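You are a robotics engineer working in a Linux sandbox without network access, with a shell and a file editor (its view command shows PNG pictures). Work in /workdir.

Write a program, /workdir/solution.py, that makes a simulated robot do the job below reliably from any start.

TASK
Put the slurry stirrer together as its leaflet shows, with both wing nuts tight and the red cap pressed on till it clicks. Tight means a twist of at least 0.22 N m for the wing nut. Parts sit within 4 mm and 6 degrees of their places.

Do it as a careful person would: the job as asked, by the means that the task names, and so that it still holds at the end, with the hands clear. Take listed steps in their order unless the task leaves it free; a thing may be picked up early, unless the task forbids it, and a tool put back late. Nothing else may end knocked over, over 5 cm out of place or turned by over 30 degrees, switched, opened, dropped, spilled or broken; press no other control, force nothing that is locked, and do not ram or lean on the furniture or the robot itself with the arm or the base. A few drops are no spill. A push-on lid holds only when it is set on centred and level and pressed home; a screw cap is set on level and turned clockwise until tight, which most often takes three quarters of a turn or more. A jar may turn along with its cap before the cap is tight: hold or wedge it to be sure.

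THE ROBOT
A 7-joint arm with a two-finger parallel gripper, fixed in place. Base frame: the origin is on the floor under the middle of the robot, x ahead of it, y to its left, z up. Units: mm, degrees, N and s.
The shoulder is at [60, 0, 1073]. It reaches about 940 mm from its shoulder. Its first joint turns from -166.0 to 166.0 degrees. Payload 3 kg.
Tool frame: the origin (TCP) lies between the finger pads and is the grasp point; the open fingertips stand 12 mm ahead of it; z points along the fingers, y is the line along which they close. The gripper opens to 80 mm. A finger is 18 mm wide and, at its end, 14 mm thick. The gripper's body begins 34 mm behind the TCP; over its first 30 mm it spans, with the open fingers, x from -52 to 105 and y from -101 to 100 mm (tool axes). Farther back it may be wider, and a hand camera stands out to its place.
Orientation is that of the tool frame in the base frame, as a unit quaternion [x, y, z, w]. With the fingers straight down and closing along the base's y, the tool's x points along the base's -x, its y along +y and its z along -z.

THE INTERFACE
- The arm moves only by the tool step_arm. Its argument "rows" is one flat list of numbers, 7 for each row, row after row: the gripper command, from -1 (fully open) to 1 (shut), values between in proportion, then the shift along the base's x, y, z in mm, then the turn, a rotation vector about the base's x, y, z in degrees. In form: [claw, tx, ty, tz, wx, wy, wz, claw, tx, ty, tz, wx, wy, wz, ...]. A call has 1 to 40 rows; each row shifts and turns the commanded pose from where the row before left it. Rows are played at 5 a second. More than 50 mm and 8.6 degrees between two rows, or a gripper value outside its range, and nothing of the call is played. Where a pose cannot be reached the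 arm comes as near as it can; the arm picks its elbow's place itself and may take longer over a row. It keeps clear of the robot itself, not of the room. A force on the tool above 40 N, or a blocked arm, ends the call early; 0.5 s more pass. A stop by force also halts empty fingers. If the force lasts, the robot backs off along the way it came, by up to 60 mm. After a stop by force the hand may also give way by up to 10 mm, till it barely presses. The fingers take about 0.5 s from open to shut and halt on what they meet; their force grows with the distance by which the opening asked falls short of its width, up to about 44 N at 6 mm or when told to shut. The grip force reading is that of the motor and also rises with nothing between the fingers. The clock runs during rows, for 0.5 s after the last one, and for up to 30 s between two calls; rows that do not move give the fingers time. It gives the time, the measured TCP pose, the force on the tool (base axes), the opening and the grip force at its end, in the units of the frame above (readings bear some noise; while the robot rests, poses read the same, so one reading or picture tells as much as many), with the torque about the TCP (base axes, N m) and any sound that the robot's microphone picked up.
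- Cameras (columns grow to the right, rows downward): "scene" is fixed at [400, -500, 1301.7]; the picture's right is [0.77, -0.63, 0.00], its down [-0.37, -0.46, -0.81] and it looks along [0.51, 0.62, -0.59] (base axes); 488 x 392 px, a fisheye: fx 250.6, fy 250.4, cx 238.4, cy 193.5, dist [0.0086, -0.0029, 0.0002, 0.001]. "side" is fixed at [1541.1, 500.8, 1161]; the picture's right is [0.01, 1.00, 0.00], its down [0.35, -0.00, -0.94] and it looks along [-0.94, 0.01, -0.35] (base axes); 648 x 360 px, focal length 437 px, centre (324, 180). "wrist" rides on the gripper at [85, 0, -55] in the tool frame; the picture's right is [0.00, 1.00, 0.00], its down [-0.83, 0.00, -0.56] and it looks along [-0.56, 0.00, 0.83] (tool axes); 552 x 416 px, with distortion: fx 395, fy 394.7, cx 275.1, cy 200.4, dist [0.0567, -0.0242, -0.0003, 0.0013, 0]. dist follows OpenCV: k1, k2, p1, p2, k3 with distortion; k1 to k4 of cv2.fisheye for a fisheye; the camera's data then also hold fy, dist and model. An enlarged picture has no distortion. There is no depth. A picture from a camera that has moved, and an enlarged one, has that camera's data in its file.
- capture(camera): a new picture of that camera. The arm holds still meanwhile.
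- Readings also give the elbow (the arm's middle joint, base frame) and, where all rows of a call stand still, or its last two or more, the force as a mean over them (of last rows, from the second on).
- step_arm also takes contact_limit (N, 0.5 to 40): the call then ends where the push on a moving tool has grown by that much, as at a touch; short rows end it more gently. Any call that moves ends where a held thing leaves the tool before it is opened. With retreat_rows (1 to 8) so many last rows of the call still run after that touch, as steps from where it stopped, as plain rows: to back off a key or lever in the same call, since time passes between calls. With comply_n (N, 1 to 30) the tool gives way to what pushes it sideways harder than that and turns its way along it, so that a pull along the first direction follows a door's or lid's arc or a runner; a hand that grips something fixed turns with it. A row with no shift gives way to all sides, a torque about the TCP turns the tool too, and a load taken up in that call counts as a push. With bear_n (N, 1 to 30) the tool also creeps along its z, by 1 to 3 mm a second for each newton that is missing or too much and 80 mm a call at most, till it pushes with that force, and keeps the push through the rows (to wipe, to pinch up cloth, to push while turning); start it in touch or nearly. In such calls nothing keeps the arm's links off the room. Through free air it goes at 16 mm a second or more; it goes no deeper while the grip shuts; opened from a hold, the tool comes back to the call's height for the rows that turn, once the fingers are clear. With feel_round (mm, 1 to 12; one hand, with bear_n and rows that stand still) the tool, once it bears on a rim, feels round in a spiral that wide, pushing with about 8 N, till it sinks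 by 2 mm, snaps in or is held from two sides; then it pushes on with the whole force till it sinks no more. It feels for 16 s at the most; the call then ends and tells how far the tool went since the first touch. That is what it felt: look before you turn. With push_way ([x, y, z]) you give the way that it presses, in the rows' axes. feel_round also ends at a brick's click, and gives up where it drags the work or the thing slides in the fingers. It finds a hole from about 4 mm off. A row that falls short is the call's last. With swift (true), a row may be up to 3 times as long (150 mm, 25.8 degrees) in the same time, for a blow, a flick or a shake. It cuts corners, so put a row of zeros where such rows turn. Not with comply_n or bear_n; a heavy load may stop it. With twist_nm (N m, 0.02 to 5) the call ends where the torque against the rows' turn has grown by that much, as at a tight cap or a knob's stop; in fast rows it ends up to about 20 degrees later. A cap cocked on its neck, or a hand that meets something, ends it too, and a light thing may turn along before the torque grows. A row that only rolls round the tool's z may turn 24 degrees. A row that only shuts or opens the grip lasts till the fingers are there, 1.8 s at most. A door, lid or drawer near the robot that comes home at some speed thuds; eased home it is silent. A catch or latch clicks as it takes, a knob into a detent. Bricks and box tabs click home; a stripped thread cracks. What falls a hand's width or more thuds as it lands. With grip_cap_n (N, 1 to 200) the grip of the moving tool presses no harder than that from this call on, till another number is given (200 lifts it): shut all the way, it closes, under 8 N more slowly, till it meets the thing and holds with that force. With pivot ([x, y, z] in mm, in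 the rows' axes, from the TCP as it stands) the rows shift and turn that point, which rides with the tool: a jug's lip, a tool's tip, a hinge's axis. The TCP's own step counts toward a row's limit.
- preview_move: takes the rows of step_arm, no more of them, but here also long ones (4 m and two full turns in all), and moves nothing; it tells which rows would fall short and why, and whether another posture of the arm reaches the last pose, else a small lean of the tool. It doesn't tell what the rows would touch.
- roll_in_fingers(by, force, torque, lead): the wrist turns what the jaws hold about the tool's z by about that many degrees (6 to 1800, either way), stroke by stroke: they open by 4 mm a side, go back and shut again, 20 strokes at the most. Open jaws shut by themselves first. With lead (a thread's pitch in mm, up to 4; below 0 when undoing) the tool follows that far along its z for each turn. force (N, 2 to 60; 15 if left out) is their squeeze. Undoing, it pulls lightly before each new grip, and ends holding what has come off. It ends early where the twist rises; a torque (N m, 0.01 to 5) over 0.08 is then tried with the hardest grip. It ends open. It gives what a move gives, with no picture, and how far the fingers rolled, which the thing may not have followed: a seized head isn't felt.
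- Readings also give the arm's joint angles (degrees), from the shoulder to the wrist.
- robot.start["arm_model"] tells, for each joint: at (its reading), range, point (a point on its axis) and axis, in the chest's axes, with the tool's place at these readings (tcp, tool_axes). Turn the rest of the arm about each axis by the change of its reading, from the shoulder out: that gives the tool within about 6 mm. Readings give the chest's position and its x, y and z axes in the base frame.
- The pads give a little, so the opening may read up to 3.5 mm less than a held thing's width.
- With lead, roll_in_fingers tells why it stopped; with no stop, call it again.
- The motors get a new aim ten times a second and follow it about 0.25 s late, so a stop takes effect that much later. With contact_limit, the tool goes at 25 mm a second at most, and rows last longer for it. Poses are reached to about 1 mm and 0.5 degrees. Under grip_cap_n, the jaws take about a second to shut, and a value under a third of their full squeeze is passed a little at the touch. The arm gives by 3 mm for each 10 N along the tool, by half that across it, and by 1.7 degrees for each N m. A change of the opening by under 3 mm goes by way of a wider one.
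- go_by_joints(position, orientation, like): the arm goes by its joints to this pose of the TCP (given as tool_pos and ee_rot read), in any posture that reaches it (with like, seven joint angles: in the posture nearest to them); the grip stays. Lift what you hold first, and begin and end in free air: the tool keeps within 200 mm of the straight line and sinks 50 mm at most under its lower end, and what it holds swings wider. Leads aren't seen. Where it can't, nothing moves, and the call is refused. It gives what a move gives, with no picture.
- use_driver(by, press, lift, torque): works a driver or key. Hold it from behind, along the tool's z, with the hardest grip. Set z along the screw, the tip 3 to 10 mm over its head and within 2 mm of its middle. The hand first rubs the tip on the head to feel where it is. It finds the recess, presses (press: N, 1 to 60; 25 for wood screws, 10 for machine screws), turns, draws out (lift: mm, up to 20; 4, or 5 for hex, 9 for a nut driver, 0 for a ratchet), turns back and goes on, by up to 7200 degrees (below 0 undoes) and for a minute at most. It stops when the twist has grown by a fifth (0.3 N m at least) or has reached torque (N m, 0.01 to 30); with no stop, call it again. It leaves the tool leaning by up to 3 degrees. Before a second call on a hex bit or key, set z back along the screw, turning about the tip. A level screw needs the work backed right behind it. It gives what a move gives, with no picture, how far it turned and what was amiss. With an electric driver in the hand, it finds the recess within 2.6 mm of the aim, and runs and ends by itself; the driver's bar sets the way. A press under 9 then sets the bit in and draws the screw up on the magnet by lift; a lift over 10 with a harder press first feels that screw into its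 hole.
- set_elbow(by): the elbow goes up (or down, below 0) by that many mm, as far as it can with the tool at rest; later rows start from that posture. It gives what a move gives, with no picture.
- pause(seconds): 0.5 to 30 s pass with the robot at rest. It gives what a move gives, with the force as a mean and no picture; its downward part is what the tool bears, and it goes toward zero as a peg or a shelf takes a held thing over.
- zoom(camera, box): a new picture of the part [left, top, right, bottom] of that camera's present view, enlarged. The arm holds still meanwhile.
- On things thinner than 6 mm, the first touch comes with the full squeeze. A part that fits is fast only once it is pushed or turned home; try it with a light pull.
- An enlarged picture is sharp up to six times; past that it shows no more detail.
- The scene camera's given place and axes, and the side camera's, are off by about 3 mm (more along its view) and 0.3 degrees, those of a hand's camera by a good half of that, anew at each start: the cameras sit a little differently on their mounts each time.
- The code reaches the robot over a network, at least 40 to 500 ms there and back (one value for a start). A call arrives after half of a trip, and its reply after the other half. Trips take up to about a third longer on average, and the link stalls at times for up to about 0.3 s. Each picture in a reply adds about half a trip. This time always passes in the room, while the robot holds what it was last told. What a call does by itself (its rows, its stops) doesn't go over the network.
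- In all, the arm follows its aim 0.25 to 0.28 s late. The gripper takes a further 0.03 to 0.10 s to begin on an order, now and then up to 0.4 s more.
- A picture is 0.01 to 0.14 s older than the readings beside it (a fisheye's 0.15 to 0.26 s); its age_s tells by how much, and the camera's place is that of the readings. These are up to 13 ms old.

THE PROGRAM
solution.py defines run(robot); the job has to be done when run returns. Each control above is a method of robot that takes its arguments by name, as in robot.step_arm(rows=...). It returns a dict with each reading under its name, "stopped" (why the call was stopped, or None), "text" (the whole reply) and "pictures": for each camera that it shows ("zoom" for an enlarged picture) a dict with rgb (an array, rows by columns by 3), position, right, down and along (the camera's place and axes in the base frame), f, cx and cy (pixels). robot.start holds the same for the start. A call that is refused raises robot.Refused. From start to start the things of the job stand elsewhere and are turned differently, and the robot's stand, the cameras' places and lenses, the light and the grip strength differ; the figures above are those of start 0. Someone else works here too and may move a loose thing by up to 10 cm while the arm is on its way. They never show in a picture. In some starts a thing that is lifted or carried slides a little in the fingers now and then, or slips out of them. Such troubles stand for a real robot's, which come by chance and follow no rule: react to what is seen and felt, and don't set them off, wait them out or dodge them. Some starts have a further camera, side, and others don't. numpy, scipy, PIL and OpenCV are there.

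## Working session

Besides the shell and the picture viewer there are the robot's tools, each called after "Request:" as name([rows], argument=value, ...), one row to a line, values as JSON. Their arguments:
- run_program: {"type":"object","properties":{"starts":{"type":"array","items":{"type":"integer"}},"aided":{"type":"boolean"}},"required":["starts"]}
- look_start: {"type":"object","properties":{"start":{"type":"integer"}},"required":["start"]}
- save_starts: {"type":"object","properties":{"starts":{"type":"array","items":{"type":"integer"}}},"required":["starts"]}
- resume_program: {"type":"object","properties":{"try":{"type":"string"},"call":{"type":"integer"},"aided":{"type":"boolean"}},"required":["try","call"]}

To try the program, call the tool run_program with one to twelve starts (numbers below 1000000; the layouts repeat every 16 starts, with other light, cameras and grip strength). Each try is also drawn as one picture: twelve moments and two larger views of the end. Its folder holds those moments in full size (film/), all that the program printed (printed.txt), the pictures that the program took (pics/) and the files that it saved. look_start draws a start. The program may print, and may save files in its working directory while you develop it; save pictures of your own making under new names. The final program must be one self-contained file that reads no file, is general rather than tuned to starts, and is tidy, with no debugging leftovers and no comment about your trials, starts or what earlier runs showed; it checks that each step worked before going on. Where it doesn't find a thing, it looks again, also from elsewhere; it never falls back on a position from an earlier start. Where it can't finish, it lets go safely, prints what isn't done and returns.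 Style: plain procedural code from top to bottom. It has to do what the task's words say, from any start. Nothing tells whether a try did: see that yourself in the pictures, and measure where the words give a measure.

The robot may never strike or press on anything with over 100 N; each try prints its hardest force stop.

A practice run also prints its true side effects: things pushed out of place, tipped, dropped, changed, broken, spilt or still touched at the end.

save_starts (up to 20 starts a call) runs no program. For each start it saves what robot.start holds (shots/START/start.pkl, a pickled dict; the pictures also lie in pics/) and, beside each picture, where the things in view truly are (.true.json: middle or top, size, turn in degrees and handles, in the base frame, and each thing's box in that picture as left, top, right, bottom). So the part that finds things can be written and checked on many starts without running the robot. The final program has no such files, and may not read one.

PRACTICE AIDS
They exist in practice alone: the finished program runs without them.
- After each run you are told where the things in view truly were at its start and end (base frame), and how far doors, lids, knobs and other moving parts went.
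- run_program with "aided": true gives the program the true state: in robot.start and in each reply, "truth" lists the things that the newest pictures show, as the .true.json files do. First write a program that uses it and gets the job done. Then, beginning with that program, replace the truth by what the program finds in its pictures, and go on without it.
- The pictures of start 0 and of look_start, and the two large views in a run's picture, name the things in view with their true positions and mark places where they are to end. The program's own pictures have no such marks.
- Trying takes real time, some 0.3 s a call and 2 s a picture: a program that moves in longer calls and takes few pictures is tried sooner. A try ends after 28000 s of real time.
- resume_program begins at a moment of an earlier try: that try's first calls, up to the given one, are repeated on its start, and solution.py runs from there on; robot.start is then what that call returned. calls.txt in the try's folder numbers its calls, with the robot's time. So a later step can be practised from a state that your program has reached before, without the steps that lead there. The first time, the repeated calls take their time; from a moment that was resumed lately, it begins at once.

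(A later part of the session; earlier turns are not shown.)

```bash
cd /workdir; cat dev/p1_geom.py dev/p2_kit.py dev/p3_fit.py
```

```text
import contextlib
import functools
import itertools

import cv2
import numpy as np
from scipy.spatial import cKDTree
from scipy.spatial.transform import Rotation

STATE = {}
STILL, NEUTRAL = np.zeros(6), np.ones(3)
UP = np.array([0.0, 0.0, 1.0])
SHOULDER = np.array([60.0, 0.0, 1073.0])


class Trouble(Exception):
    """A step went wrong and has to be begun again."""


# ---------------------------------------------------------------- frames (4 x 4 matrices, mm and degrees)


def shift(x=0.0, y=0.0, z=0.0):
    frame = np.eye(4)
    frame[:3, 3] = x, y, z
    return frame


def turn(x=0.0, y=0.0, z=0.0):
    """The turn by a rotation vector."""
    frame = np.eye(4)
    frame[:3, :3] = cv2.Rodrigues(np.radians([x, y, z]))[0]
    return frame


def nudge(six):
    return shift(*six[:3]) @ turn(*six[3:6])


def inv(frame):
    back = np.eye(4)
    back[:3, :3] = frame[:3, :3].T
    back[:3, 3] = -frame[:3, 3] @ frame[:3, :3]
    return back


def apply(frame, points):
    return np.asarray(points, float) @ frame[:3, :3].T + frame[:3, 3]


def unit(vectors):
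    return vectors / (np.linalg.norm(vectors, axis=-1, keepdims=True) + 1e-12)


def rotvec(frame):
    return Rotation.from_matrix(frame[:3, :3]).as_rotvec(degrees=True)


def angle(a, b):
    return float(np.degrees(np.arccos(np.clip(unit(np.asarray(a, float)) @ unit(np.asarray(b, float)), -1, 1))))


def swing(a, b):
    """The shortest turn that takes direction a to direction b."""
    return turn(*unit(np.cross(a, b) + [1e-9, 0, 0]) * angle(a, b))


def bearing(vector):
    return float(np.degrees(np.arctan2(vector[1], vector[0])))


def wrap(degrees, period=360):
    return (degrees + period / 2) % period - period / 2


# ---------------------------------------------------------------- shapes: a solid is a stack of closed rings of points


def lathe(profile, x=0.0, sides=32):
    """A round solid about a vertical axis at x; the profile lists (radius, height), going up on the outside."""
    a = np.arange(sides) * 2 * np.pi / sides
    return np.array([np.c_[x + r * np.cos(a), r * np.sin(a), np.full(sides, z)] for r, z in profile])


def prism(corners, low, high):
    """An upright prism over a convex outline, given counter-clockwise."""
    rim = np.array(corners, float)
    middle = np.tile(rim.mean(0), (len(rim), 1))
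    return np.array([np.c_[ring, np.full(len(rim), z)] for ring, z in
                     ((middle, low), (rim, low), (rim, high), (middle, high))])


def block(x0, x1, y0, y1, z0, z1):
    return prism([(x0, y0), (x1, y0), (x1, y1), (x0, y1)], z0, z1)


def fin(corners, thickness, heading):
    """An upright plate whose outline is given as (radius, height)."""
    return apply(turn(z=heading) @ turn(x=90), prism(corners, -thickness / 2, thickness / 2))


def surface(solids, spacing):
    """Points all over the solids, no more than spacing apart."""
    def between_rows(a, b):
        return np.linspace(a, b, 2 + int(np.linalg.norm(b - a, axis=-1).max() / spacing))
    points = [between_rows(ring, np.roll(ring, -1, 0)).reshape(-1, 3)
              for rings in solids for low, high in zip(rings, rings[1:]) for ring in between_rows(low, high)]
    points = np.concatenate(points)
    return points[np.sort(np.unique(np.round(points / (0.6 * spacing)), axis=0, return_index=True)[1])]


def build(solids, spacing=2):
    """A shape: the solids' surface points and faces, and their edges with the normals of the faces on either side."""
    faces, edges = [], []
    for rings in solids:
        after = np.roll(rings, -1, 1)
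        normals = unit(np.cross(after[1:] - rings[:-1], rings[1:] - after[:-1]))
        faces.append(np.stack([rings[:-1], after[:-1], after[1:], rings[1:], normals], 2).reshape(-1, 5, 3))
        padded = np.concatenate([-normals[:1], normals, -normals[-1:]])
        edges.append(np.stack([rings, after, padded[:-1], padded[1:]], 2).reshape(-1, 4, 3))
        edges.append(np.stack([rings[:-1], rings[1:], np.roll(normals, 1, 1), normals], 2).reshape(-1, 4, 3))
    faces, edges = np.concatenate(faces), np.concatenate(edges)
    bend = (edges[:, 2] * edges[:, 3]).sum(1)
    real = (bend < 0.99999) & (np.linalg.norm(edges[:, 0] - edges[:, 1], axis=1) > 1e-6)
    return {'solids': solids, 'points': surface(solids, spacing), 'faces': faces, 'edges': edges[real],
            'crease': bend[real] < 0.9}


# ---------------------------------------------------------------- the kit; each part's origin is under its axis

POST_X, PLATE_TOP, POST_TOP, STUD_TOP = 102.0, 10.1, 97.0, 120.0

STAND = build([block(-120, 120, -72, 72, 0, PLATE_TOP),
               lathe([(67.4, PLATE_TOP), (67.4, 16.7), (61, 16.7), (61, PLATE_TOP)], sides=48)]
              + [lathe([(9, PLATE_TOP), (9, POST_TOP), (3.9, POST_TOP), (3.9, 117), (3, STUD_TOP), (0, STUD_TOP)], x)
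                 for x in (-POST_X, POST_X)])
BOWL = build([lathe([(0, 0), (56, 0), (77.3, 72.3), (74.7, 72.6), (53.5, 3.5), (0, 3.5)], sides=48),
              lathe([(3.8, 3.5), (3.8, 55), (1.6, 58), (0, 58)], sides=16)])
PADDLE = build([lathe([(0, 0), (9.5, 0), (9.5, 60), (6, 66), (6, 98.5), (0, 98.5)]),
                block(-3.8, 3.8, -3.8, 3.8, 98.5, 114.8), lathe([(3, 114.8), (3, 121), (1.8, 123), (0, 123)], sides=20)]
               + [fin([(8, 0), (45.8, 0), (52.8, 28.2), (40, 36), (8, 36)], 3.9, a) for a in (0, 90, 180, 270)])
BAR = build([block(-120, 120, -19, 19, 0, 14)]
            + [lathe([(r, 14), (r - 1, 13)], x, 24) for x, r in ((-POST_X, 5), (0, 7.6), (POST_X, 5))])
NUT = build([lathe([(4.4, 0), (9, 0), (9, 13), (4.4, 13), (4.4, 0)])]
            + [fin([(7, 2.3), (16, 6), (21, 15.6), (21, 23), (17.2, 25.6), (11, 24.1), (7.4, 12)], 4.9, a)
               for a in (0, 180)])
CRANK = build([block(-10.9, 10.9, -10.9, 10.9, 0, 15.5), block(10.9, 64, -8, 8, 0, 5.6),
               lathe([(6.6, 5.6), (9.5, 33.3), (8.5, 42.6), (4.7, 46), (0, 46)], 55),
               apply(turn(z=45), lathe([(7, 15.5), (5.8, 14.5)], sides=4))])
CAP = build([lathe([(0, 9), (3.2, 9), (3.2, 0), (11, 0), (11, 15), (7, 18), (0, 18)])])

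ANY = range(0, 360, 15)


def level(*headings):
    return [turn(z=heading)[:3, 0] for heading in headings]


# colour: hue and its leeway, least and most saturation; share: how much of the part has it, at the least
# thinnest: the narrowest patch of that colour that counts
# rests: which of the part's directions may point up as it lies about, and after how many degrees it looks the same
# holds: the middle of the contact, how far ahead of the TCP that is, the lines along which the jaws may close,
#        the width there, how far the jaws may be askew, and what speaks against this hold
# seat: the part it goes on, the tip that guides it (in that part's frame), how far its base ends below that tip,
#       and its headings there
KIT = {
    'stand': dict(model=STAND, colour=(150, 30, 0.3, 1), share=0.2, thinnest=8, rests=[(UP, 180)]),
    'bowl': dict(model=BOWL, colour=(241, 18, 0.45, 1), share=0.5, thinnest=9, rests=[(UP, 1)],
                 holds=[((0, 0, 52), 0, level(*ANY[:12]), 7.6, 0, 0)],
                 seat=('stand', (0, 0, 16.7), 4.9, ANY)),
    'paddle': dict(model=PADDLE, colour=(328, 22, 0.4, 1), share=0.25, thinnest=2,
                   rests=[(UP, 90), ((1, 1, -0.52), 360)],
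                   holds=[((0, 0, 91), 3, level(*ANY[:12]), 12, 0, 0), ((0, 0, 50), 0, level(*ANY[:12]), 19, 0, 20)],
                   seat=('bowl', (0, 0, 58), 54.5, (0, 90, 180, 270))),
    'bar': dict(model=BAR, colour=(23, 11, 0.3, 0.68), share=0.45, thinnest=9,
                rests=[(UP, 180), ((0, 0.35, 1), 360), ((0, 1, 0), 180)],
                holds=[((x, 0, 7), 7, level(90), 38, 10, abs(x) / 4) for x in (0, -35, 35, -70, 70, -90, 90)]
                + [((x, 0, 7), 7, [UP], 14, 10, 40) for x in (-60, 60)],
                seat=('stand', (0, 0, 138.5), 41.5, (0, 180))),
    'first nut': dict(model=NUT, colour=(44, 22, 0.5, 1), share=0.15, thinnest=2,
                      rests=[(UP, 180), ((0.3, 1, 0), 360), ((-0.3, 1, 0), 360)],
                      holds=[((0, 0, 19), 2, level(0), 42, 20, 0), ((0, 0, 13), 2, level(0), 42, 20, 12),
                             ((0, 0, 19), 2, level(-15, 15), 42, 0, 20), ((0, 0, 11.5), 2, [UP], 23, 0, 40)]
                      + [((0, 0, 8), 7, level(90 + a), 18, 0, 8 + abs(a) / 2) for a in range(-45, 46, 15)],
                      seat=('stand', (-POST_X, 0, STUD_TOP), 2, ANY)),
    'crank': dict(model=CRANK, colour=(0, 180, 0, 0.22), share=0.3, thinnest=5,
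                  rests=[(UP, 360), ((0, 1, 0), 360), ((0, -1, 0), 360)],
                  holds=[((0, 0, 8), 6, level(90), 21.8, 10, 0), ((0, 0, 12), 8, level(0), 21.8, 0, 15),
                         ((55, 0, 33), 3, level(*ANY[:12]), 19, 0, 40)],
                  seat=('paddle', (0, 0, 123), 24.5, (0,))),
    'cap': dict(model=CAP, colour=(0, 8, 0.42, 1), share=0.4, thinnest=5, rests=[(UP, 1), (-UP, 1), ((0, 1, 0), 360)],
                holds=[((0, 0, 9), 7, level(*ANY[:12]), 22, 10, 0)],
                seat=('paddle', (0, 0, 123), 7.5, ANY)),
}
KIT['second nut'] = dict(KIT['first nut'], seat=('stand', (POST_X, 0, STUD_TOP), 2, ANY))
ORDER = ('bowl', 'paddle', 'bar', 'first nut', 'second nut', 'crank', 'cap')

# ---------------------------------------------------------------- fitting shapes to the edges in pictures


def make_view(picture, tool, jaws):
    """A picture made ready for fitting; tool is the pose of the hand that took it."""
    rgb = cv2.GaussianBlur(picture['rgb'].astype(np.float32), (0, 0), 0.9)
    tone = np.log(rgb + 0.25 * rgb.mean() + 3)
    slopes = [cv2.Sobel(tone, cv2.CV_32F, *order, scale=0.125) for order in ((1, 0), (0, 1))]
    return {'rgb': rgb, 'slopes': slopes, 'tool': tool, 'jaws': jaws, 'f': picture['f'],
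            'centre': np.array([picture['cx'], picture['cy']]) - 0.5, 'size': np.array(rgb.shape[1::-1])}


def camera_of(view):
    return view['tool'] @ STATE['mount']


def pixels(view, points):
    """Where points given in the camera's frame show in the picture."""
    return view['centre'] + view['f'] * points[..., :2] / np.maximum(points[..., 2:], 5.0)


def sample(image, places):
    places = places.astype(np.float32)
    return cv2.remap(image, places[..., 0], places[..., 1], cv2.INTER_LINEAR, borderMode=cv2.BORDER_REPLICATE)


def hidden(points, eye, model):
    """Which of the points a shape hides from the eye (all in the shape's frame)."""
    corners, normals = model['faces'][:, :4] - eye, model['faces'][:, 4]
    depth = (corners[:, 0] * normals).sum(1)
    corners, normals, depth = corners[depth < 0], normals[depth < 0], depth[depth < 0]
    rays = points - eye
    behind = rays @ normals.T < depth - 0.15
    for k in range(4):
        behind &= rays @ np.cross(corners[:, k], corners[:, (k + 1) % 4]).T <= 1e-6
    return behind.any(1)


def visible_edges(model, pose, view, spacing, screens=()):
    """Points along the edges that the view shows of a shape, and the edges' normals in the picture.

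    pose is the shape's frame as the camera has it; screens are (shape, pose) that may stand in the way.
    """
    eye = inv(pose)[:3, 3]
    edges = model['edges']
    facing = np.einsum('nij,nj->ni', edges[:, 2:], eye - edges[:, 0]) > 0
    edges = edges[(facing[:, 0] != facing[:, 1]) | (model['crease'] & facing[:, 0])]
    ends = pixels(view, apply(pose, edges[:, :2]))
    run = ends[:, 1] - ends[:, 0]
    length = np.minimum(np.linalg.norm(run, axis=1), 3000) + 1e-9
    total = np.cumsum(length)
    marks = np.arange(spacing / 2, total[-1], spacing)
    which = np.searchsorted(total, marks)
    share = ((total[which] - marks) / length[which])[:, None]
    points = edges[which, 0] * share + edges[which, 1] * (1 - share)
    normals = unit(run[which])[:, ::-1] * [1, -1]
    seen = apply(pose, points)
    places = pixels(view, seen)
    keep = (seen[:, 2] > 20) & (places > 4).all(1) & (places < view['size'] - 5).all(1)
    for shape, frame in [(model, pose), *screens]:
        back = inv(frame)
        keep[keep] = ~hidden(apply(back, seen[keep]), back[:3, 3], shape)
    return points[keep], normals[keep]


def edge_strength(view, places, normals):
    """From 0 to 1: how clear an edge with the given normal the picture has at each place."""
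    dx, dy = (sample(slope, places) for slope in view['slopes'])
    nx, ny = normals[:, 0, None, None], normals[:, 1, None, None]
    across, along = np.linalg.norm(dx * nx + dy * ny, axis=-1), np.linalg.norm(dy * nx - dx * ny, axis=-1)
    excess = np.maximum(across - 1.5 * along, 0)
    return excess / (excess + 0.035)


def nearest_edges(view, places, normals, reach):
    """For each place, the offset along its normal to the likeliest edge in the picture, and that edge's strength."""
    steps = np.arange(-np.ceil(reach) - 1, np.ceil(reach) + 2)
    strength = edge_strength(view, places[:, None] + steps[None, :, None] * normals[:, None], normals)
    before, here, after = strength[:, :-2], strength[:, 1:-1], strength[:, 2:]
    merit = np.where((here >= before) & (here > after), here, 0) * np.exp(-(steps[1:-1] / reach) ** 2)
    best = (np.arange(len(places)), merit.argmax(1))
    fine = 0.5 * (after[best] - before[best]) / np.maximum(2 * here[best] - before[best] - after[best], 1e-6)
    return steps[1:-1][best[1]] + np.clip(fine, -0.5, 0.5), np.where(merit[best] > 0, here[best], 0)


def fit(model, views, placed, spread, reaches, screens=lambda view: (), spacing=5):
    """Adjusts parameters so that a shape's edges fall on those in the views.

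    placed(parameters, view) gives the shape's frame as that view's camera has it, and spread tells how far each
    parameter may be from zero. Gives the parameters and the share of the shape's edges that were found.
    """
    spread = np.array(spread, float)
    values = np.zeros(len(spread))
    score = 0.0
    for reach in reaches:
        slopes, misses, weights = [], [], []
        for view in views:
            pose = placed(values, view)
            points, normals = visible_edges(model, pose, view, spacing, screens(view))
            if len(points) < 5:
                continue
            places = pixels(view, apply(pose, points))
            miss, weight = nearest_edges(view, places, normals, reach)
            moved = [pixels(view, apply(placed(values + step, view), points)) for step in 1e-3 * np.eye(len(spread))]
            slopes.append(((np.array(moved) - places) * normals).sum(-1).T * 1e3)
            misses.append(miss)
            weights.append(weight)
        if not slopes:
            return values, 0.0
        slopes, misses, weights = np.concatenate(slopes), np.concatenate(misses), np.concatenate(weights)
        change = np.zeros(len(spread))
        for tolerance in (0.6 * reach, 0.35 * reach, 0.25 * reach):
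            trust = 0.2 * weights ** 2 / (1 + ((misses - slopes @ change) / tolerance) ** 2) / max(tolerance, 0.7) ** 2
            change = np.linalg.solve((slopes.T * trust) @ slopes + np.diag(spread ** -2),
                                     slopes.T @ (trust * misses) - values * spread ** -2)
        values = values + change
        score = float(np.mean(weights * np.exp(-((misses - slopes @ change) / 1.5) ** 2)))
    return values, score



def screens_of(view, but=()):
    """The shapes that may hide things in a view, with their frames as its camera has them."""
    poses = dict(STATE['poses'])
    if STATE['held']:
        poses[STATE['held']] = view['tool'] @ STATE['grip']
    shapes = [(KIT[name]['model'], pose) for name, pose in poses.items() if name not in but]
    shapes.append((fingers(round(view['jaws'])), view['tool']))
    return [(shape, inv(camera_of(view)) @ pose) for shape, pose in shapes]


def refine(model, pose, views, spread, but, axes=np.eye(4), reaches=(20, 14, 10, 7, 5, 4, 3, 2)):
    """Fits a shape near a pose, shifting and turning it along the given axes; gives the pose and the fit's score."""
    middle = axes.copy()
    middle[:3, 3] = apply(pose, model['points'].mean(0))
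    local = inv(middle) @ pose
    values, score = fit(model, views, lambda six, view: inv(camera_of(view)) @ middle @ nudge(six) @ local,
                        spread, reaches, lambda view: screens_of(view, but))
    return middle @ nudge(values) @ local, score
```

```bash
cd /workdir; cat dev/p4_arm.py dev/p5_find.py
```

```text
# ---------------------------------------------------------------- the hand's shape, and the room it needs

DOWN = turn(y=180)
MOUNT = shift(85, 0, -55) @ turn(y=-34.2) @ turn(z=90)
PALM = np.concatenate([surface([block(-20, 20, -101, 101, -60, -34), block(-26, 26, -101, 101, -100, -60),
                                block(-53, -22, -17, 17, -86, -47),
                                fin([(26, -102), (90, -88), (110, -71), (96, -50), (72, -65), (26, -88)], 28, 0)], 5),
                       surface([lathe([(0, -270), (55, -270), (55, -100), (0, -100)], sides=24)], 12)])
KNUCKLE = surface([lathe([(0, -65), (45, -48), (65, 0), (45, 48), (0, 65)], sides=16)], 15)
CELL, CELLS, MARGINS = 2.0, 1200, (2, 5, 9, 15, 25, 45)


@functools.cache
def fingers(width):
    solids = [block(-9, 9, 0, 14, -6, 12), fin([(7, -6), (12, -34), (27, -34), (27, -22), (16, -6)], 22, 90)]
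    solids = [apply(shift(y=width / 2), solid) for solid in solids]
    return build(solids + [apply(turn(z=180), solid) for solid in solids], 4)


def knuckle(tool):
    """Where the arm's sixth joint is for a pose of the hand."""
    axis = tool[:3, 2]
    wrist = tool[:3, 3] - 207 * axis
    reach = wrist - SHOULDER
    return wrist - 88 * unit(reach - axis * (reach @ axis))


def body(tool):
    return np.concatenate([apply(tool, PALM), KNUCKLE + knuckle(tool)])


def cells(points):
    return tuple(np.clip(points[:, :2] / CELL + CELLS / 2, 0, CELLS - 1).astype(int).T)


def relief(points, margins=MARGINS):
    """Height maps over the given points, grown by each of the margins."""
    heights = np.zeros((CELLS, CELLS), np.float32)
    np.maximum.at(heights, cells(points), points[:, 2])
    discs = [cv2.getStructuringElement(cv2.MORPH_ELLIPSE, (2 * round(m / CELL) + 1,) * 2) for m in margins]
    return {margin: cv2.dilate(heights, disc) + margin for margin, disc in zip(margins, discs)}


def clearance(points, maps):
    """The widest margin by which all the points stay over a relief; 0 if they touch it."""
    where = cells(points)
    return max((margin for margin, heights in maps.items() if (points[:, 2] > heights[where]).all()), default=0)


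def obstacles(without=None, offset=0):
    """The relief of all that stands on the table."""
    known = [apply(pose, KIT[name]['model']['points']) for name, pose in STATE['poses'].items() if name != without]
    return relief(np.concatenate([STATE['clutter'] + offset, *known]))


def roll(tool):
    """How far the last joint is from the middle of its range."""
    return attitude(tool)[2] - bearing(tool[:3, 3] - SHOULDER) - 45


def attitude(tool):
    """The hand's lean (about x and y) and its heading, counted so that the last joint needn't pass its stop."""
    lean = unit(np.array([tool[1, 2], -tool[0, 2], 0])) * angle(-UP, tool[:3, 2])
    middle = bearing(tool[:3, 3] - SHOULDER) + 45
    return np.array([lean[0], lean[1], middle + wrap(bearing(-(turn(*-lean) @ tool)[:3, 0]) - middle)])


def strain(tool):
    """From 0 for an easy pose to 1 and more at the ends of the arm's reach."""
    stretch = np.linalg.norm(knuckle(tool) - SHOULDER)
    return max(0, (stretch - 660) / 58, (300 - stretch) / 70, (abs(roll(tool)) - 110) / 66) ** 2


# ---------------------------------------------------------------- moving and looking


def note(reply):
    """Keeps a reply's readings. The hand's pose is corrected by what the camera's pose last told of it."""
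    reading = shift(*reply['tool_pos'])
    reading[:3, :3] = Rotation.from_quat(reply['ee_rot']).as_matrix()
    tool = turn(*STATE['bias'][3:]) @ reading
    tool[:3, 3] = reading[:3, 3] + STATE['bias'][:3]
    STATE.update(reply=reply, tool=tool, heard=STATE['heard'] + reply['text'].partition('heard')[2])
    return reply


def difference(goal, pose):
    return np.r_[goal[:3, 3] - pose[:3, 3], rotvec(goal @ inv(pose))]


def play(steps, **limits):
    """Plays steps (shift and turn) with the present grip; gives the last reply."""
    for first in range(0, len(steps), 40):
        rows = [float(number) for step in steps[first:first + 40] for number in (STATE['claw'], *step)]
        reply = note(STATE['robot'].step_arm(rows=rows, **limits))
        if reply['stopped'] or 'heard' in reply['text']: print('   >', reply['stopped'], '|', reply['text'].partition('heard')[2][:60].split('\n')[0], reply['ft_force'], reply['grip_width'])  # DEV
        if STATE['held'] and reply['grip_width'] < 3:
            STATE['held'] = None
            raise Trouble('it slipped out of the fingers')
        if reply['stopped']:
            break
    return STATE['reply']


def between(start, goal, stride=45, sweep=8):
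    """Poses from start to goal, at most stride mm and sweep degrees apart."""
    first, change = attitude(start), attitude(goal) - attitude(start)
    way = goal[:3, 3] - start[:3, 3]
    count = 1 + int(max(np.linalg.norm(way) / stride, (np.linalg.norm(change[:2]) + abs(change[2])) / sweep))
    return [shift(*(start[:3, 3] + way * s)) @ turn(*(first + change * s)[:2]) @ turn(z=first[2] + change[2] * s) @ DOWN
            for s in np.linspace(0, 1, count + 1)]


def steps_through(poses, stride=45, sweep=8):
    path = [pose for start, goal in zip(poses, poses[1:]) for pose in between(start, goal, stride, sweep)[1:]]
    return [difference(after, before) for before, after in zip(poses[:1] + path, path)]


def move(*goals):
    """Goes through free air by way of the given poses."""
    if play(steps_through([STATE['tool'], *goals]) + [STILL])['stopped']:
        raise Trouble('a move was cut short: ' + STATE['reply']['stopped'])


def settle(goal, within=0.4):
    """Comes to a pose as exactly as the arm can."""
    for _ in range(4):
        if np.abs(difference(goal, STATE['tool'])).max() < within:
            break
        move(goal)


def feel_to(goal, limit=5):
    """Goes straight to a pose, or until something is touched; gives how far over that pose the hand then is."""
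    play(steps_through([STATE['tool'], goal], stride=4), contact_limit=limit)
    return STATE['tool'][2, 3] - goal[2, 3]


def travel(goal):
    """Goes up, across and down to a pose, no higher than what stands in the way calls for."""
    start, maps = STATE['tool'], obstacles()
    load = [fingers(round(STATE['reply']['grip_width']))['points']]
    if STATE['held']:
        load.append(apply(STATE['grip'], KIT[STATE['held']]['model']['points'][::3]))
    for height in max(start[2, 3], goal[2, 3]) + np.arange(0, 400, 15):
        ends = [shift(z=height - pose[2, 3]) @ pose for pose in (start, goal)]
        swept = (np.concatenate([body(pose), apply(pose, np.concatenate(load))]) for pose in between(*ends, stride=15))
        if all(points[:, 2].min() > STATE['floor'] + 15 and clearance(points, maps) >= 15 for points in swept):
            break
    if goal[2, 3] > STATE['floor'] + 250:
        move(*ends, goal)
    else:
        move(*ends)
        if feel_to(goal, 8) > 5:
            raise Trouble('something was in the way')


def in_reach(goal):
    rows = [float(number) for step in steps_through([STATE['tool'], goal], 60, 15) for number in (STATE['claw'], *step)]
    text = STATE['robot'].preview_move(rows=rows)['text']
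    if 'short' in text: print('   preview', attitude(goal), text[:250])  # DEV
    return 'short' not in text


def jaws(width=None):
    """Opens the jaws to a width, or shuts them."""
    STATE['claw'] = 1.0 if width is None else 1 - min(width, 80) / 40
    return play([STILL])['grip_width']


def look(points=None, margin=10):
    """A view from the hand's camera, enlarged round the given points if there are any."""
    lens = STATE['robot'].start['pictures']['wrist']
    size = np.array(lens['rgb'].shape[1::-1])
    low, high = np.zeros(2), size
    if points is not None:
        seen = apply(inv(STATE['tool'] @ STATE['mount']), points)
        places = np.clip(seen[:, :2] / np.maximum(seen[:, 2:], 10) * lens['f'] + [lens['cx'], lens['cy']], 0, size)
        span = np.ptp(places, axis=0) + 2 * margin * lens['f'] / max(seen[:, 2].mean(), 30)
        half = size / 2 * np.clip((span / size).max(), 1 / 6, 1)
        middle = np.clip((places.min(0) + places.max(0)) / 2, half, size - half)
        low, high = middle - half, middle + half
    picture = STATE['robot'].zoom(camera='wrist', box=[round(edge) for edge in (*low, *high)])['pictures']['zoom']
    camera = shift(*picture['position'])
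    camera[:3, :3] = Rotation.from_matrix(np.c_[picture['right'], picture['down'], picture['along']]).as_matrix()
    STATE['bias'] += difference(camera @ inv(MOUNT), STATE['tool'])
    width = note(STATE['reply'])['grip_width']
    return make_view(picture, STATE['tool'], width)


def go_and_face(target, distance, sight=-UP, lowest=0, other=None):
    """Takes the camera to where it faces the target from that distance, as nearly along sight as reach and room allow.

    The hand stays over lowest, and the line of sight differs clearly from other. Tells whether there is such a pose.
    """
    maps, now, options = obstacles(), attitude(STATE['tool']), []
    for heading in range(0, 360, 15):
        for pitch in (50, 34, 22, 10, 0, -12, -22):
            tool = turn(z=heading) @ DOWN @ turn(y=pitch)
            camera = tool @ MOUNT
            tool = shift(*(target - camera[:3, 2] * distance - camera[:3, 3])) @ tool
            cost = angle(camera[:3, 2], sight) + 50 * strain(tool) + 0.05 * abs(attitude(tool)[2] - now[2])
            if strain(tool) < 0.8 and abs(roll(tool)) < 150 and (other is None or angle(camera[:3, 2], other) > 20):
                blocked = clearance(target - np.arange(40, distance, 4)[:, None] * camera[:3, 2], maps) < 5
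                options.append((cost + 0.2 * abs(pitch) + 25 * blocked, tool))
    for _, tool in sorted(options, key=lambda option: option[0]):
        points = np.concatenate([body(tool), apply(tool, fingers(80)['points'])])
        if points[:, 2].min() > lowest and clearance(points, maps) >= 25:
            travel(tool)
            if STATE['claw'] > -1 and not STATE['held']:
                jaws(80)
            return True
    return False


# ---------------------------------------------------------------- finding things

TABLE_GUESS, HEADROOM = 750, 290
PLYWOOD, WORKTOP = np.array([1.16, 1.06, 0.78]), (28, 32, 0.2, 1)


def covered(view, shapes):
    """Where the shapes show in a view."""
    mask = np.zeros(view['rgb'].shape[:2], np.uint8)
    for shape, frame in shapes:
        for face in pixels(view, apply(frame, shape['faces'][:, :4])):
            cv2.fillConvexPoly(mask, face.astype(np.int32), 1)
    return cv2.dilate(mask, np.ones((7, 7))) > 0


def coloured(view, middle, leeway, least, most):
    """Where a view has a hue near the given one, and a saturation from least to most."""
    hue, saturation, value = cv2.split(cv2.cvtColor(np.float32(view['rgb'] * STATE['gains'] / 255), cv2.COLOR_RGB2HSV))
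    bright = value > (0.1 if least else 0.25)
    return (abs(wrap(hue - middle)) <= leeway) & (saturation >= least) & (saturation <= most) & bright


def on_level(view, places, height):
    """The points at a height that show at the given places of a view."""
    camera = camera_of(view)
    rays = np.insert((places - view['centre']) / view['f'], 2, 1, axis=-1) @ camera[:3, :3].T
    return camera[:3, 3] + rays * (height - camera[2, 3]) / np.minimum(rays[..., 2:], -0.05)


def radius_of(model):
    return np.linalg.norm(np.ptp(model['points'], axis=0)) / 2


def likely_spots(name, views):
    """The spots of the table where the views show a patch of a part's colour and size, the likeliest first."""
    found = []
    for view in views:
        scale = view['f'] / (camera_of(view)[2, 3] - STATE['floor'])
        thinnest = np.ones((max(round(KIT[name]['thinnest'] * scale), 1),) * 2)
        mask = np.float32(coloured(view, *KIT[name]['colour']) & ~covered(view, screens_of(view)))
        mask = cv2.morphologyEx(mask, cv2.MORPH_OPEN, thinnest)
        size = radius_of(KIT[name]['model']) * scale
        merit = cv2.GaussianBlur(mask, (0, 0), 0.4 * size) - 1.5 * cv2.GaussianBlur(mask, (0, 0), size)
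        merit *= cv2.GaussianBlur(np.float32(coloured(view, *WORKTOP)), (0, 0), 1.2 * size) ** 2
        for row, column in np.argwhere((merit > 0.003) & (merit == cv2.dilate(merit, np.ones((int(size),) * 2)))):
            found.append((merit[row, column], on_level(view, np.array([column, row]), STATE['floor'] + 10)))
    spots = []
    for _, spot in sorted(found, key=lambda item: -item[0]):
        if all(np.linalg.norm(spot - other) > 0.8 * radius_of(KIT[name]['model']) for other in spots):
            spots.append(spot)
    return spots


def laid(model, up):
    """The pose in which a shape rests on the level z = 0, its middle over the origin, with up pointing upward."""
    points = apply(swing(up, UP), model['points'])
    return shift(*-(points.min(0) + points.max(0))[:2] / 2, -points[:, 2].min()) @ swing(up, UP)


def slide_to_match(name, model, starts, view):
    """Slides each pose over the picture to where its edges and colour fit best; gives the poses, the best first."""
    camera, grid = camera_of(view), np.dstack(np.meshgrid(*(np.arange(count) for count in view['size'])))
    maps = [edge_strength(view, grid, turn(z=heading)[None, :2, 0]) for heading in np.arange(0, 180, 22.5)]
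    maps = [cv2.dilate(strength, np.ones((7, 7))) for strength in maps] + [coloured(view, *KIT[name]['colour'])]
    maps = np.pad([cv2.blur(np.float32(layer), (7, 7))[::4, ::4] for layer in maps], ((0, 0), (35, 35), (35, 35)))
    windows = np.lib.stride_tricks.sliding_window_view(maps, (71, 71), (1, 2))
    inside, found = model['points'][::len(model['points']) // 100 + 1], []
    for pose in starts:
        points, normals = visible_edges(model, inv(camera) @ pose, view, 10)
        if len(points) > 10:
            places = np.clip(pixels(view, apply(inv(camera) @ pose, np.r_[points, inside])), 0, view['size'] - 3)
            columns, rows = (places / 4 + 0.5).astype(int).T
            bins = np.round(np.degrees(np.arctan2(normals[:, 1], normals[:, 0])) / 22.5).astype(int) % 8
            scores = windows[np.r_[bins, [8] * len(inside)], rows, columns]
            scores = scores[:len(points)].mean(0) + 0.3 * scores[len(points):].mean(0)
            slide = 4 * (np.array(np.unravel_index(scores.argmax(), scores.shape))[::-1] - 35)
            middle = apply(inv(camera) @ pose, points.mean(0))
            found.append((scores.max(), shift(*camera[:3, :2] @ slide * middle[2] / view['f']) @ pose))
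    return [pose for _, pose in sorted(found, key=lambda item: -item[0])]


def colour_share(name, pose, view):
    shown = covered(view, [(KIT[name]['model'], inv(camera_of(view)) @ pose)])
    return coloured(view, *KIT[name]['colour'])[shown].mean() if shown.any() else 0.0


def first_guesses(name, model, spot, view):
    """The poses of a part near a spot that one view makes likely, the best first."""
    tries = []
    for up, period in KIT[name]['rests']:
        headings = range(0, period, 6 if radius_of(model) < 100 else 3)
        starts = [shift(*spot[:2], STATE['floor'] - 3) @ turn(z=heading) @ laid(model, up) for heading in headings]
        tries += [refine(model, pose, [view], (8, 8, 40 if name == 'stand' else 5, 10, 10, 10), [name])
                  for pose in slide_to_match(name, model, starts, view)[:3]]
    return [pose for pose, score in sorted(tries, key=lambda item: -item[1])
            if score > 0.25 and colour_share(name, pose, view) > KIT[name]['share']][:4]


def best_fit(name, model, poses, views):
    """The pose that fits several views best, searched from the given ones by raising and tipping; and its score."""
    best, merit = None, -1
    for _ in range(4):
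        tries = [refine(model, pose, views, (8, 8, 40 if name == 'stand' else 10, 10, 10, 10), [name]) for pose in poses]
        pose, score = max(tries, key=lambda item: item[1] + 0.02 * item[0][2, 2])
        if score < merit + 0.02:
            break
        best, merit = pose, score
        poses = [shift(*unit((camera_of(views[0]) - pose)[:3, 3]) * rise) @ pose for rise in (-10, -5, 5, 10)]
        poses += [pose @ turn(*way * 7) for way in level(0, 90, 180, 270)]
    return best, merit


def examine(name, model, spot):
    """Looks at a spot from two sides; gives the pose of the part that lies there, or None."""
    lowest = STATE['floor'] + HEADROOM
    if not go_and_face(spot, 410, lowest=lowest):
        return None
    views = [look([spot], 1.3 * radius_of(model) + 20)]
    poses = first_guesses(name, model, spot, views[0])
    if not poses:
        return None
    points = apply(poses[0], model['points'])
    if go_and_face(points.mean(0), 420, lowest=lowest, other=camera_of(views[0])[:3, 2]):
        views.append(look(points, 15))
    pose, score = best_fit(name, model, poses, views)
    print(name, 'score', score, 'colour', colour_share(name, pose, views[0]))  # DEV
    return pose if score > 0.36 else None


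def find(name, views):
    """Looks for a part where the views show its colour; tells whether it was found."""
    solids = KIT[name]['model']['solids']
    if name == 'stand':
        solids = solids + [apply(seat, solid) for part, seat in STATE['seats'].items()
                           for solid in KIT[part]['model']['solids']]
    model = build(solids)
    for spot in likely_spots(name, views)[:5]:
        pose = examine(name, model, spot)
        print('find', name, spot, pose is not None)  # DEV
        if pose is not None:
            STATE['poses'][name] = pose
            if name in ('bowl', 'paddle', 'bar') and angle(pose[:3, 2], UP) < 4 and pose[2, 3] > STATE['floor'] - 4:
                STATE['flats'].append(pose[:3, 3])
            return True
    return False


def edge_points(views):
    """Points over the table on whatever shows an edge or a pattern in three views, the known parts aside."""
    first, size = camera_of(views[0]), tuple(views[0]['size'])
    lens = np.c_[np.diag([views[0]['f']] * 2 + [1])[:, :2], [*views[0]['centre'], 1]]
    patterns = []
    for view in views:
        pattern = np.dstack([layer for slope in view['slopes'] for layer in (slope.mean(2), slope[..., 0] - slope[..., 2])])
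        pattern[covered(view, screens_of(view))] = 0
        patterns.append(pattern / (np.linalg.norm(pattern, axis=2, keepdims=True) + 0.03))
    bulk = cv2.blur(np.abs(patterns[0]).sum(2), (7, 7)) + 1e-6
    nearness, costs = np.linspace(1 / 900, 1 / 180, 130), []
    for near in nearness:
        misfit = 0
        for view, pattern in zip(views[1:], patterns[1:]):
            offset = inv(camera_of(view)) @ first
            mapping = lens @ (offset[:3, :3] + np.outer(offset[:3, 3], UP * near)) @ np.linalg.inv(lens)
            moved = cv2.warpPerspective(pattern, mapping, size, flags=cv2.INTER_LINEAR | cv2.WARP_INVERSE_MAP)
            misfit = misfit + cv2.absdiff(moved, patterns[0])
        costs.append(cv2.blur(cv2.transform(misfit, np.ones((1, 4))), (7, 7)) / (2 * bulk))
    costs = np.array(costs)
    best = np.clip(costs.argmin(0), 1, len(nearness) - 2)
    before, here, after = (np.take_along_axis(costs, best[None] + k, 0)[0] for k in (-1, 0, 1))
    rival = np.where(abs(np.arange(len(nearness))[:, None, None] - best) > 4, costs, 9).min(0)
    fine = best + np.clip(0.5 * (before - after) / np.maximum(before + after - 2 * here, 1e-6), -0.5, 0.5)
    rows, columns = np.nonzero((here < 0.7) & (here < 0.8 * rival) & (bulk > 0.3))
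    depth = 1 / np.interp(fine[rows, columns], np.arange(len(nearness)), nearness)
    points = apply(first, np.c_[columns, rows, np.ones(len(rows))] @ np.linalg.inv(lens).T * depth[:, None])
    contrast = np.linalg.norm(np.dstack(views[0]['slopes']), axis=2)
    sharp = (contrast > 0.7 * cv2.dilate(contrast, np.ones((7, 7))))[rows, columns]
    high = points[:, 2] > STATE['floor'] + 18
    gaps = cKDTree(points[high]).query(points[high & sharp], [25, 700], distance_upper_bound=40)[0]
    return points[high & sharp][(gaps < [6, 40]).all(1)]


def overview(target, sight=-UP):
    """Gives three wide views round a target, taken a hand's width apart."""
    if not go_and_face(target, 520, sight, STATE['floor'] + HEADROOM):
        return []
    station, views = STATE['tool'], [look()]
    for way in camera_of(views[0])[:3, :2].T:
        move(shift(*way * 55 * np.sign(way @ (SHOULDER - station[:3, 3]))) @ station)
        views.append(look())
    return views


def find_stand():
    """Finds the stand in the present view, or else by looking round the robot; the parts on it go with it."""
    before = STATE['poses'].get('stand')
    for name in ['stand', *STATE['seats']]:
        STATE['poses'].pop(name, None)
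    start = bearing(STATE['tool'][:3, 3] - SHOULDER)
    if not find('stand', [look()]):
        for change in (0, -35, 35, -70, 70, -105, 105):
            target = apply(turn(z=np.clip(start + change, -140, 140)), [650, 0, STATE['floor']])
            if go_and_face(target, 560, lowest=STATE['floor'] + HEADROOM) and find('stand', [look()]):
                break
        else:
            raise Trouble('the stand is nowhere to be seen')
    found = STATE['poses']['stand']
    away = found[:3, 3] - SHOULDER if before is None else before[:3, 1]
    put_stand(shift(*found[:3, 3]) @ turn(z=bearing(found[:3, 0] * np.sign(found[:3, 1] @ away))))


def put_stand(pose):
    STATE['floor'] = pose[2, 3]
    STATE['poses'].update({name: pose @ seat for name, seat in STATE['seats'].items()}, stand=pose)


def calibrate():
    """Measures how the camera sits on the hand, and its colour cast, from views of the stand from all sides."""
    stand, views = STATE['poses']['stand'], []
    for heading, slant, distance in ((-80, 30, 300), (0, 52, 260), (80, 30, 300), (170, 20, 280), (30, 0, 230)):
        sight = apply(turn(z=bearing(stand[:3, 3] - SHOULDER) + heading) @ turn(y=-slant), -UP)
        if go_and_face(apply(stand, 50 * UP), distance, sight):
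            views += [look(apply(stand, STAND['points']))]
            views += [look(apply(stand, [[x, 0, 90], [x, 0, STUD_TOP]]), 15) for x in (-POST_X, POST_X)]
    values, score = fit(STAND, views, lambda v, view: inv(view['tool'] @ MOUNT @ nudge(v[6:])) @ stand @ nudge(v),
                        (5, 5, 5, 0.01, 0.01, 3, 3, 3, 3, 0.3, 0.3, 0.3), (25, 18, 12, 8, 5, 4, 3, 2, 2), screens_of_hand)
    print('calibrated', values, score)  # DEV
    if score < 0.3:
        raise Trouble('the stand was not where it had been seen')
    STATE['mount'] = MOUNT @ nudge(values[6:])
    put_stand(stand @ nudge(values))


def screens_of_hand(view):
    return screens_of(view, ['stand'])


def balance(view):
    """Takes the colour cast from the plywood round the stand."""
    rim = apply(STATE['poses']['stand'], [[x, y, 0] for x in range(-120, 121, 8) for y in (-100, -90, 85)])
    colour = np.median(sample(view['rgb'], pixels(view, apply(inv(camera_of(view)), rim))[None])[0], axis=0)
    STATE['gains'] = np.clip(PLYWOOD * colour.mean() / (colour + 1), 0.8, 1.25)


def survey(names):
    """Finds the named parts, looking from elsewhere for any that are missed, and maps what else stands about."""
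    stand, triples = STATE['poses']['stand'], []
    for name in names:
        STATE['poses'].pop(name, None)
    for slant, places in (((0, 0, -1), ((-120, -80), (-390, -80), (130, -80), (380, -80))),
                          ((0, 0.5, -1), ((250, 60), (0, -220), (-250, 60))),
                          ((0, -0.3, -1), ((-330, -180), (0, 180), (380, -180)))):
        round_ = [overview(apply(stand, [x, y, 0]), stand[:3, :3] @ slant) for x, y in places]
        triples += [views for views in round_ if views]
        if triples and STATE['gains'] is NEUTRAL:
            balance(triples[0][0])
        names = [name for name in names if not find(name, sum(round_, []))]
        if not names:
            break
    STATE['clutter'] = np.concatenate([np.zeros((0, 3)), *map(edge_points, triples)])
```

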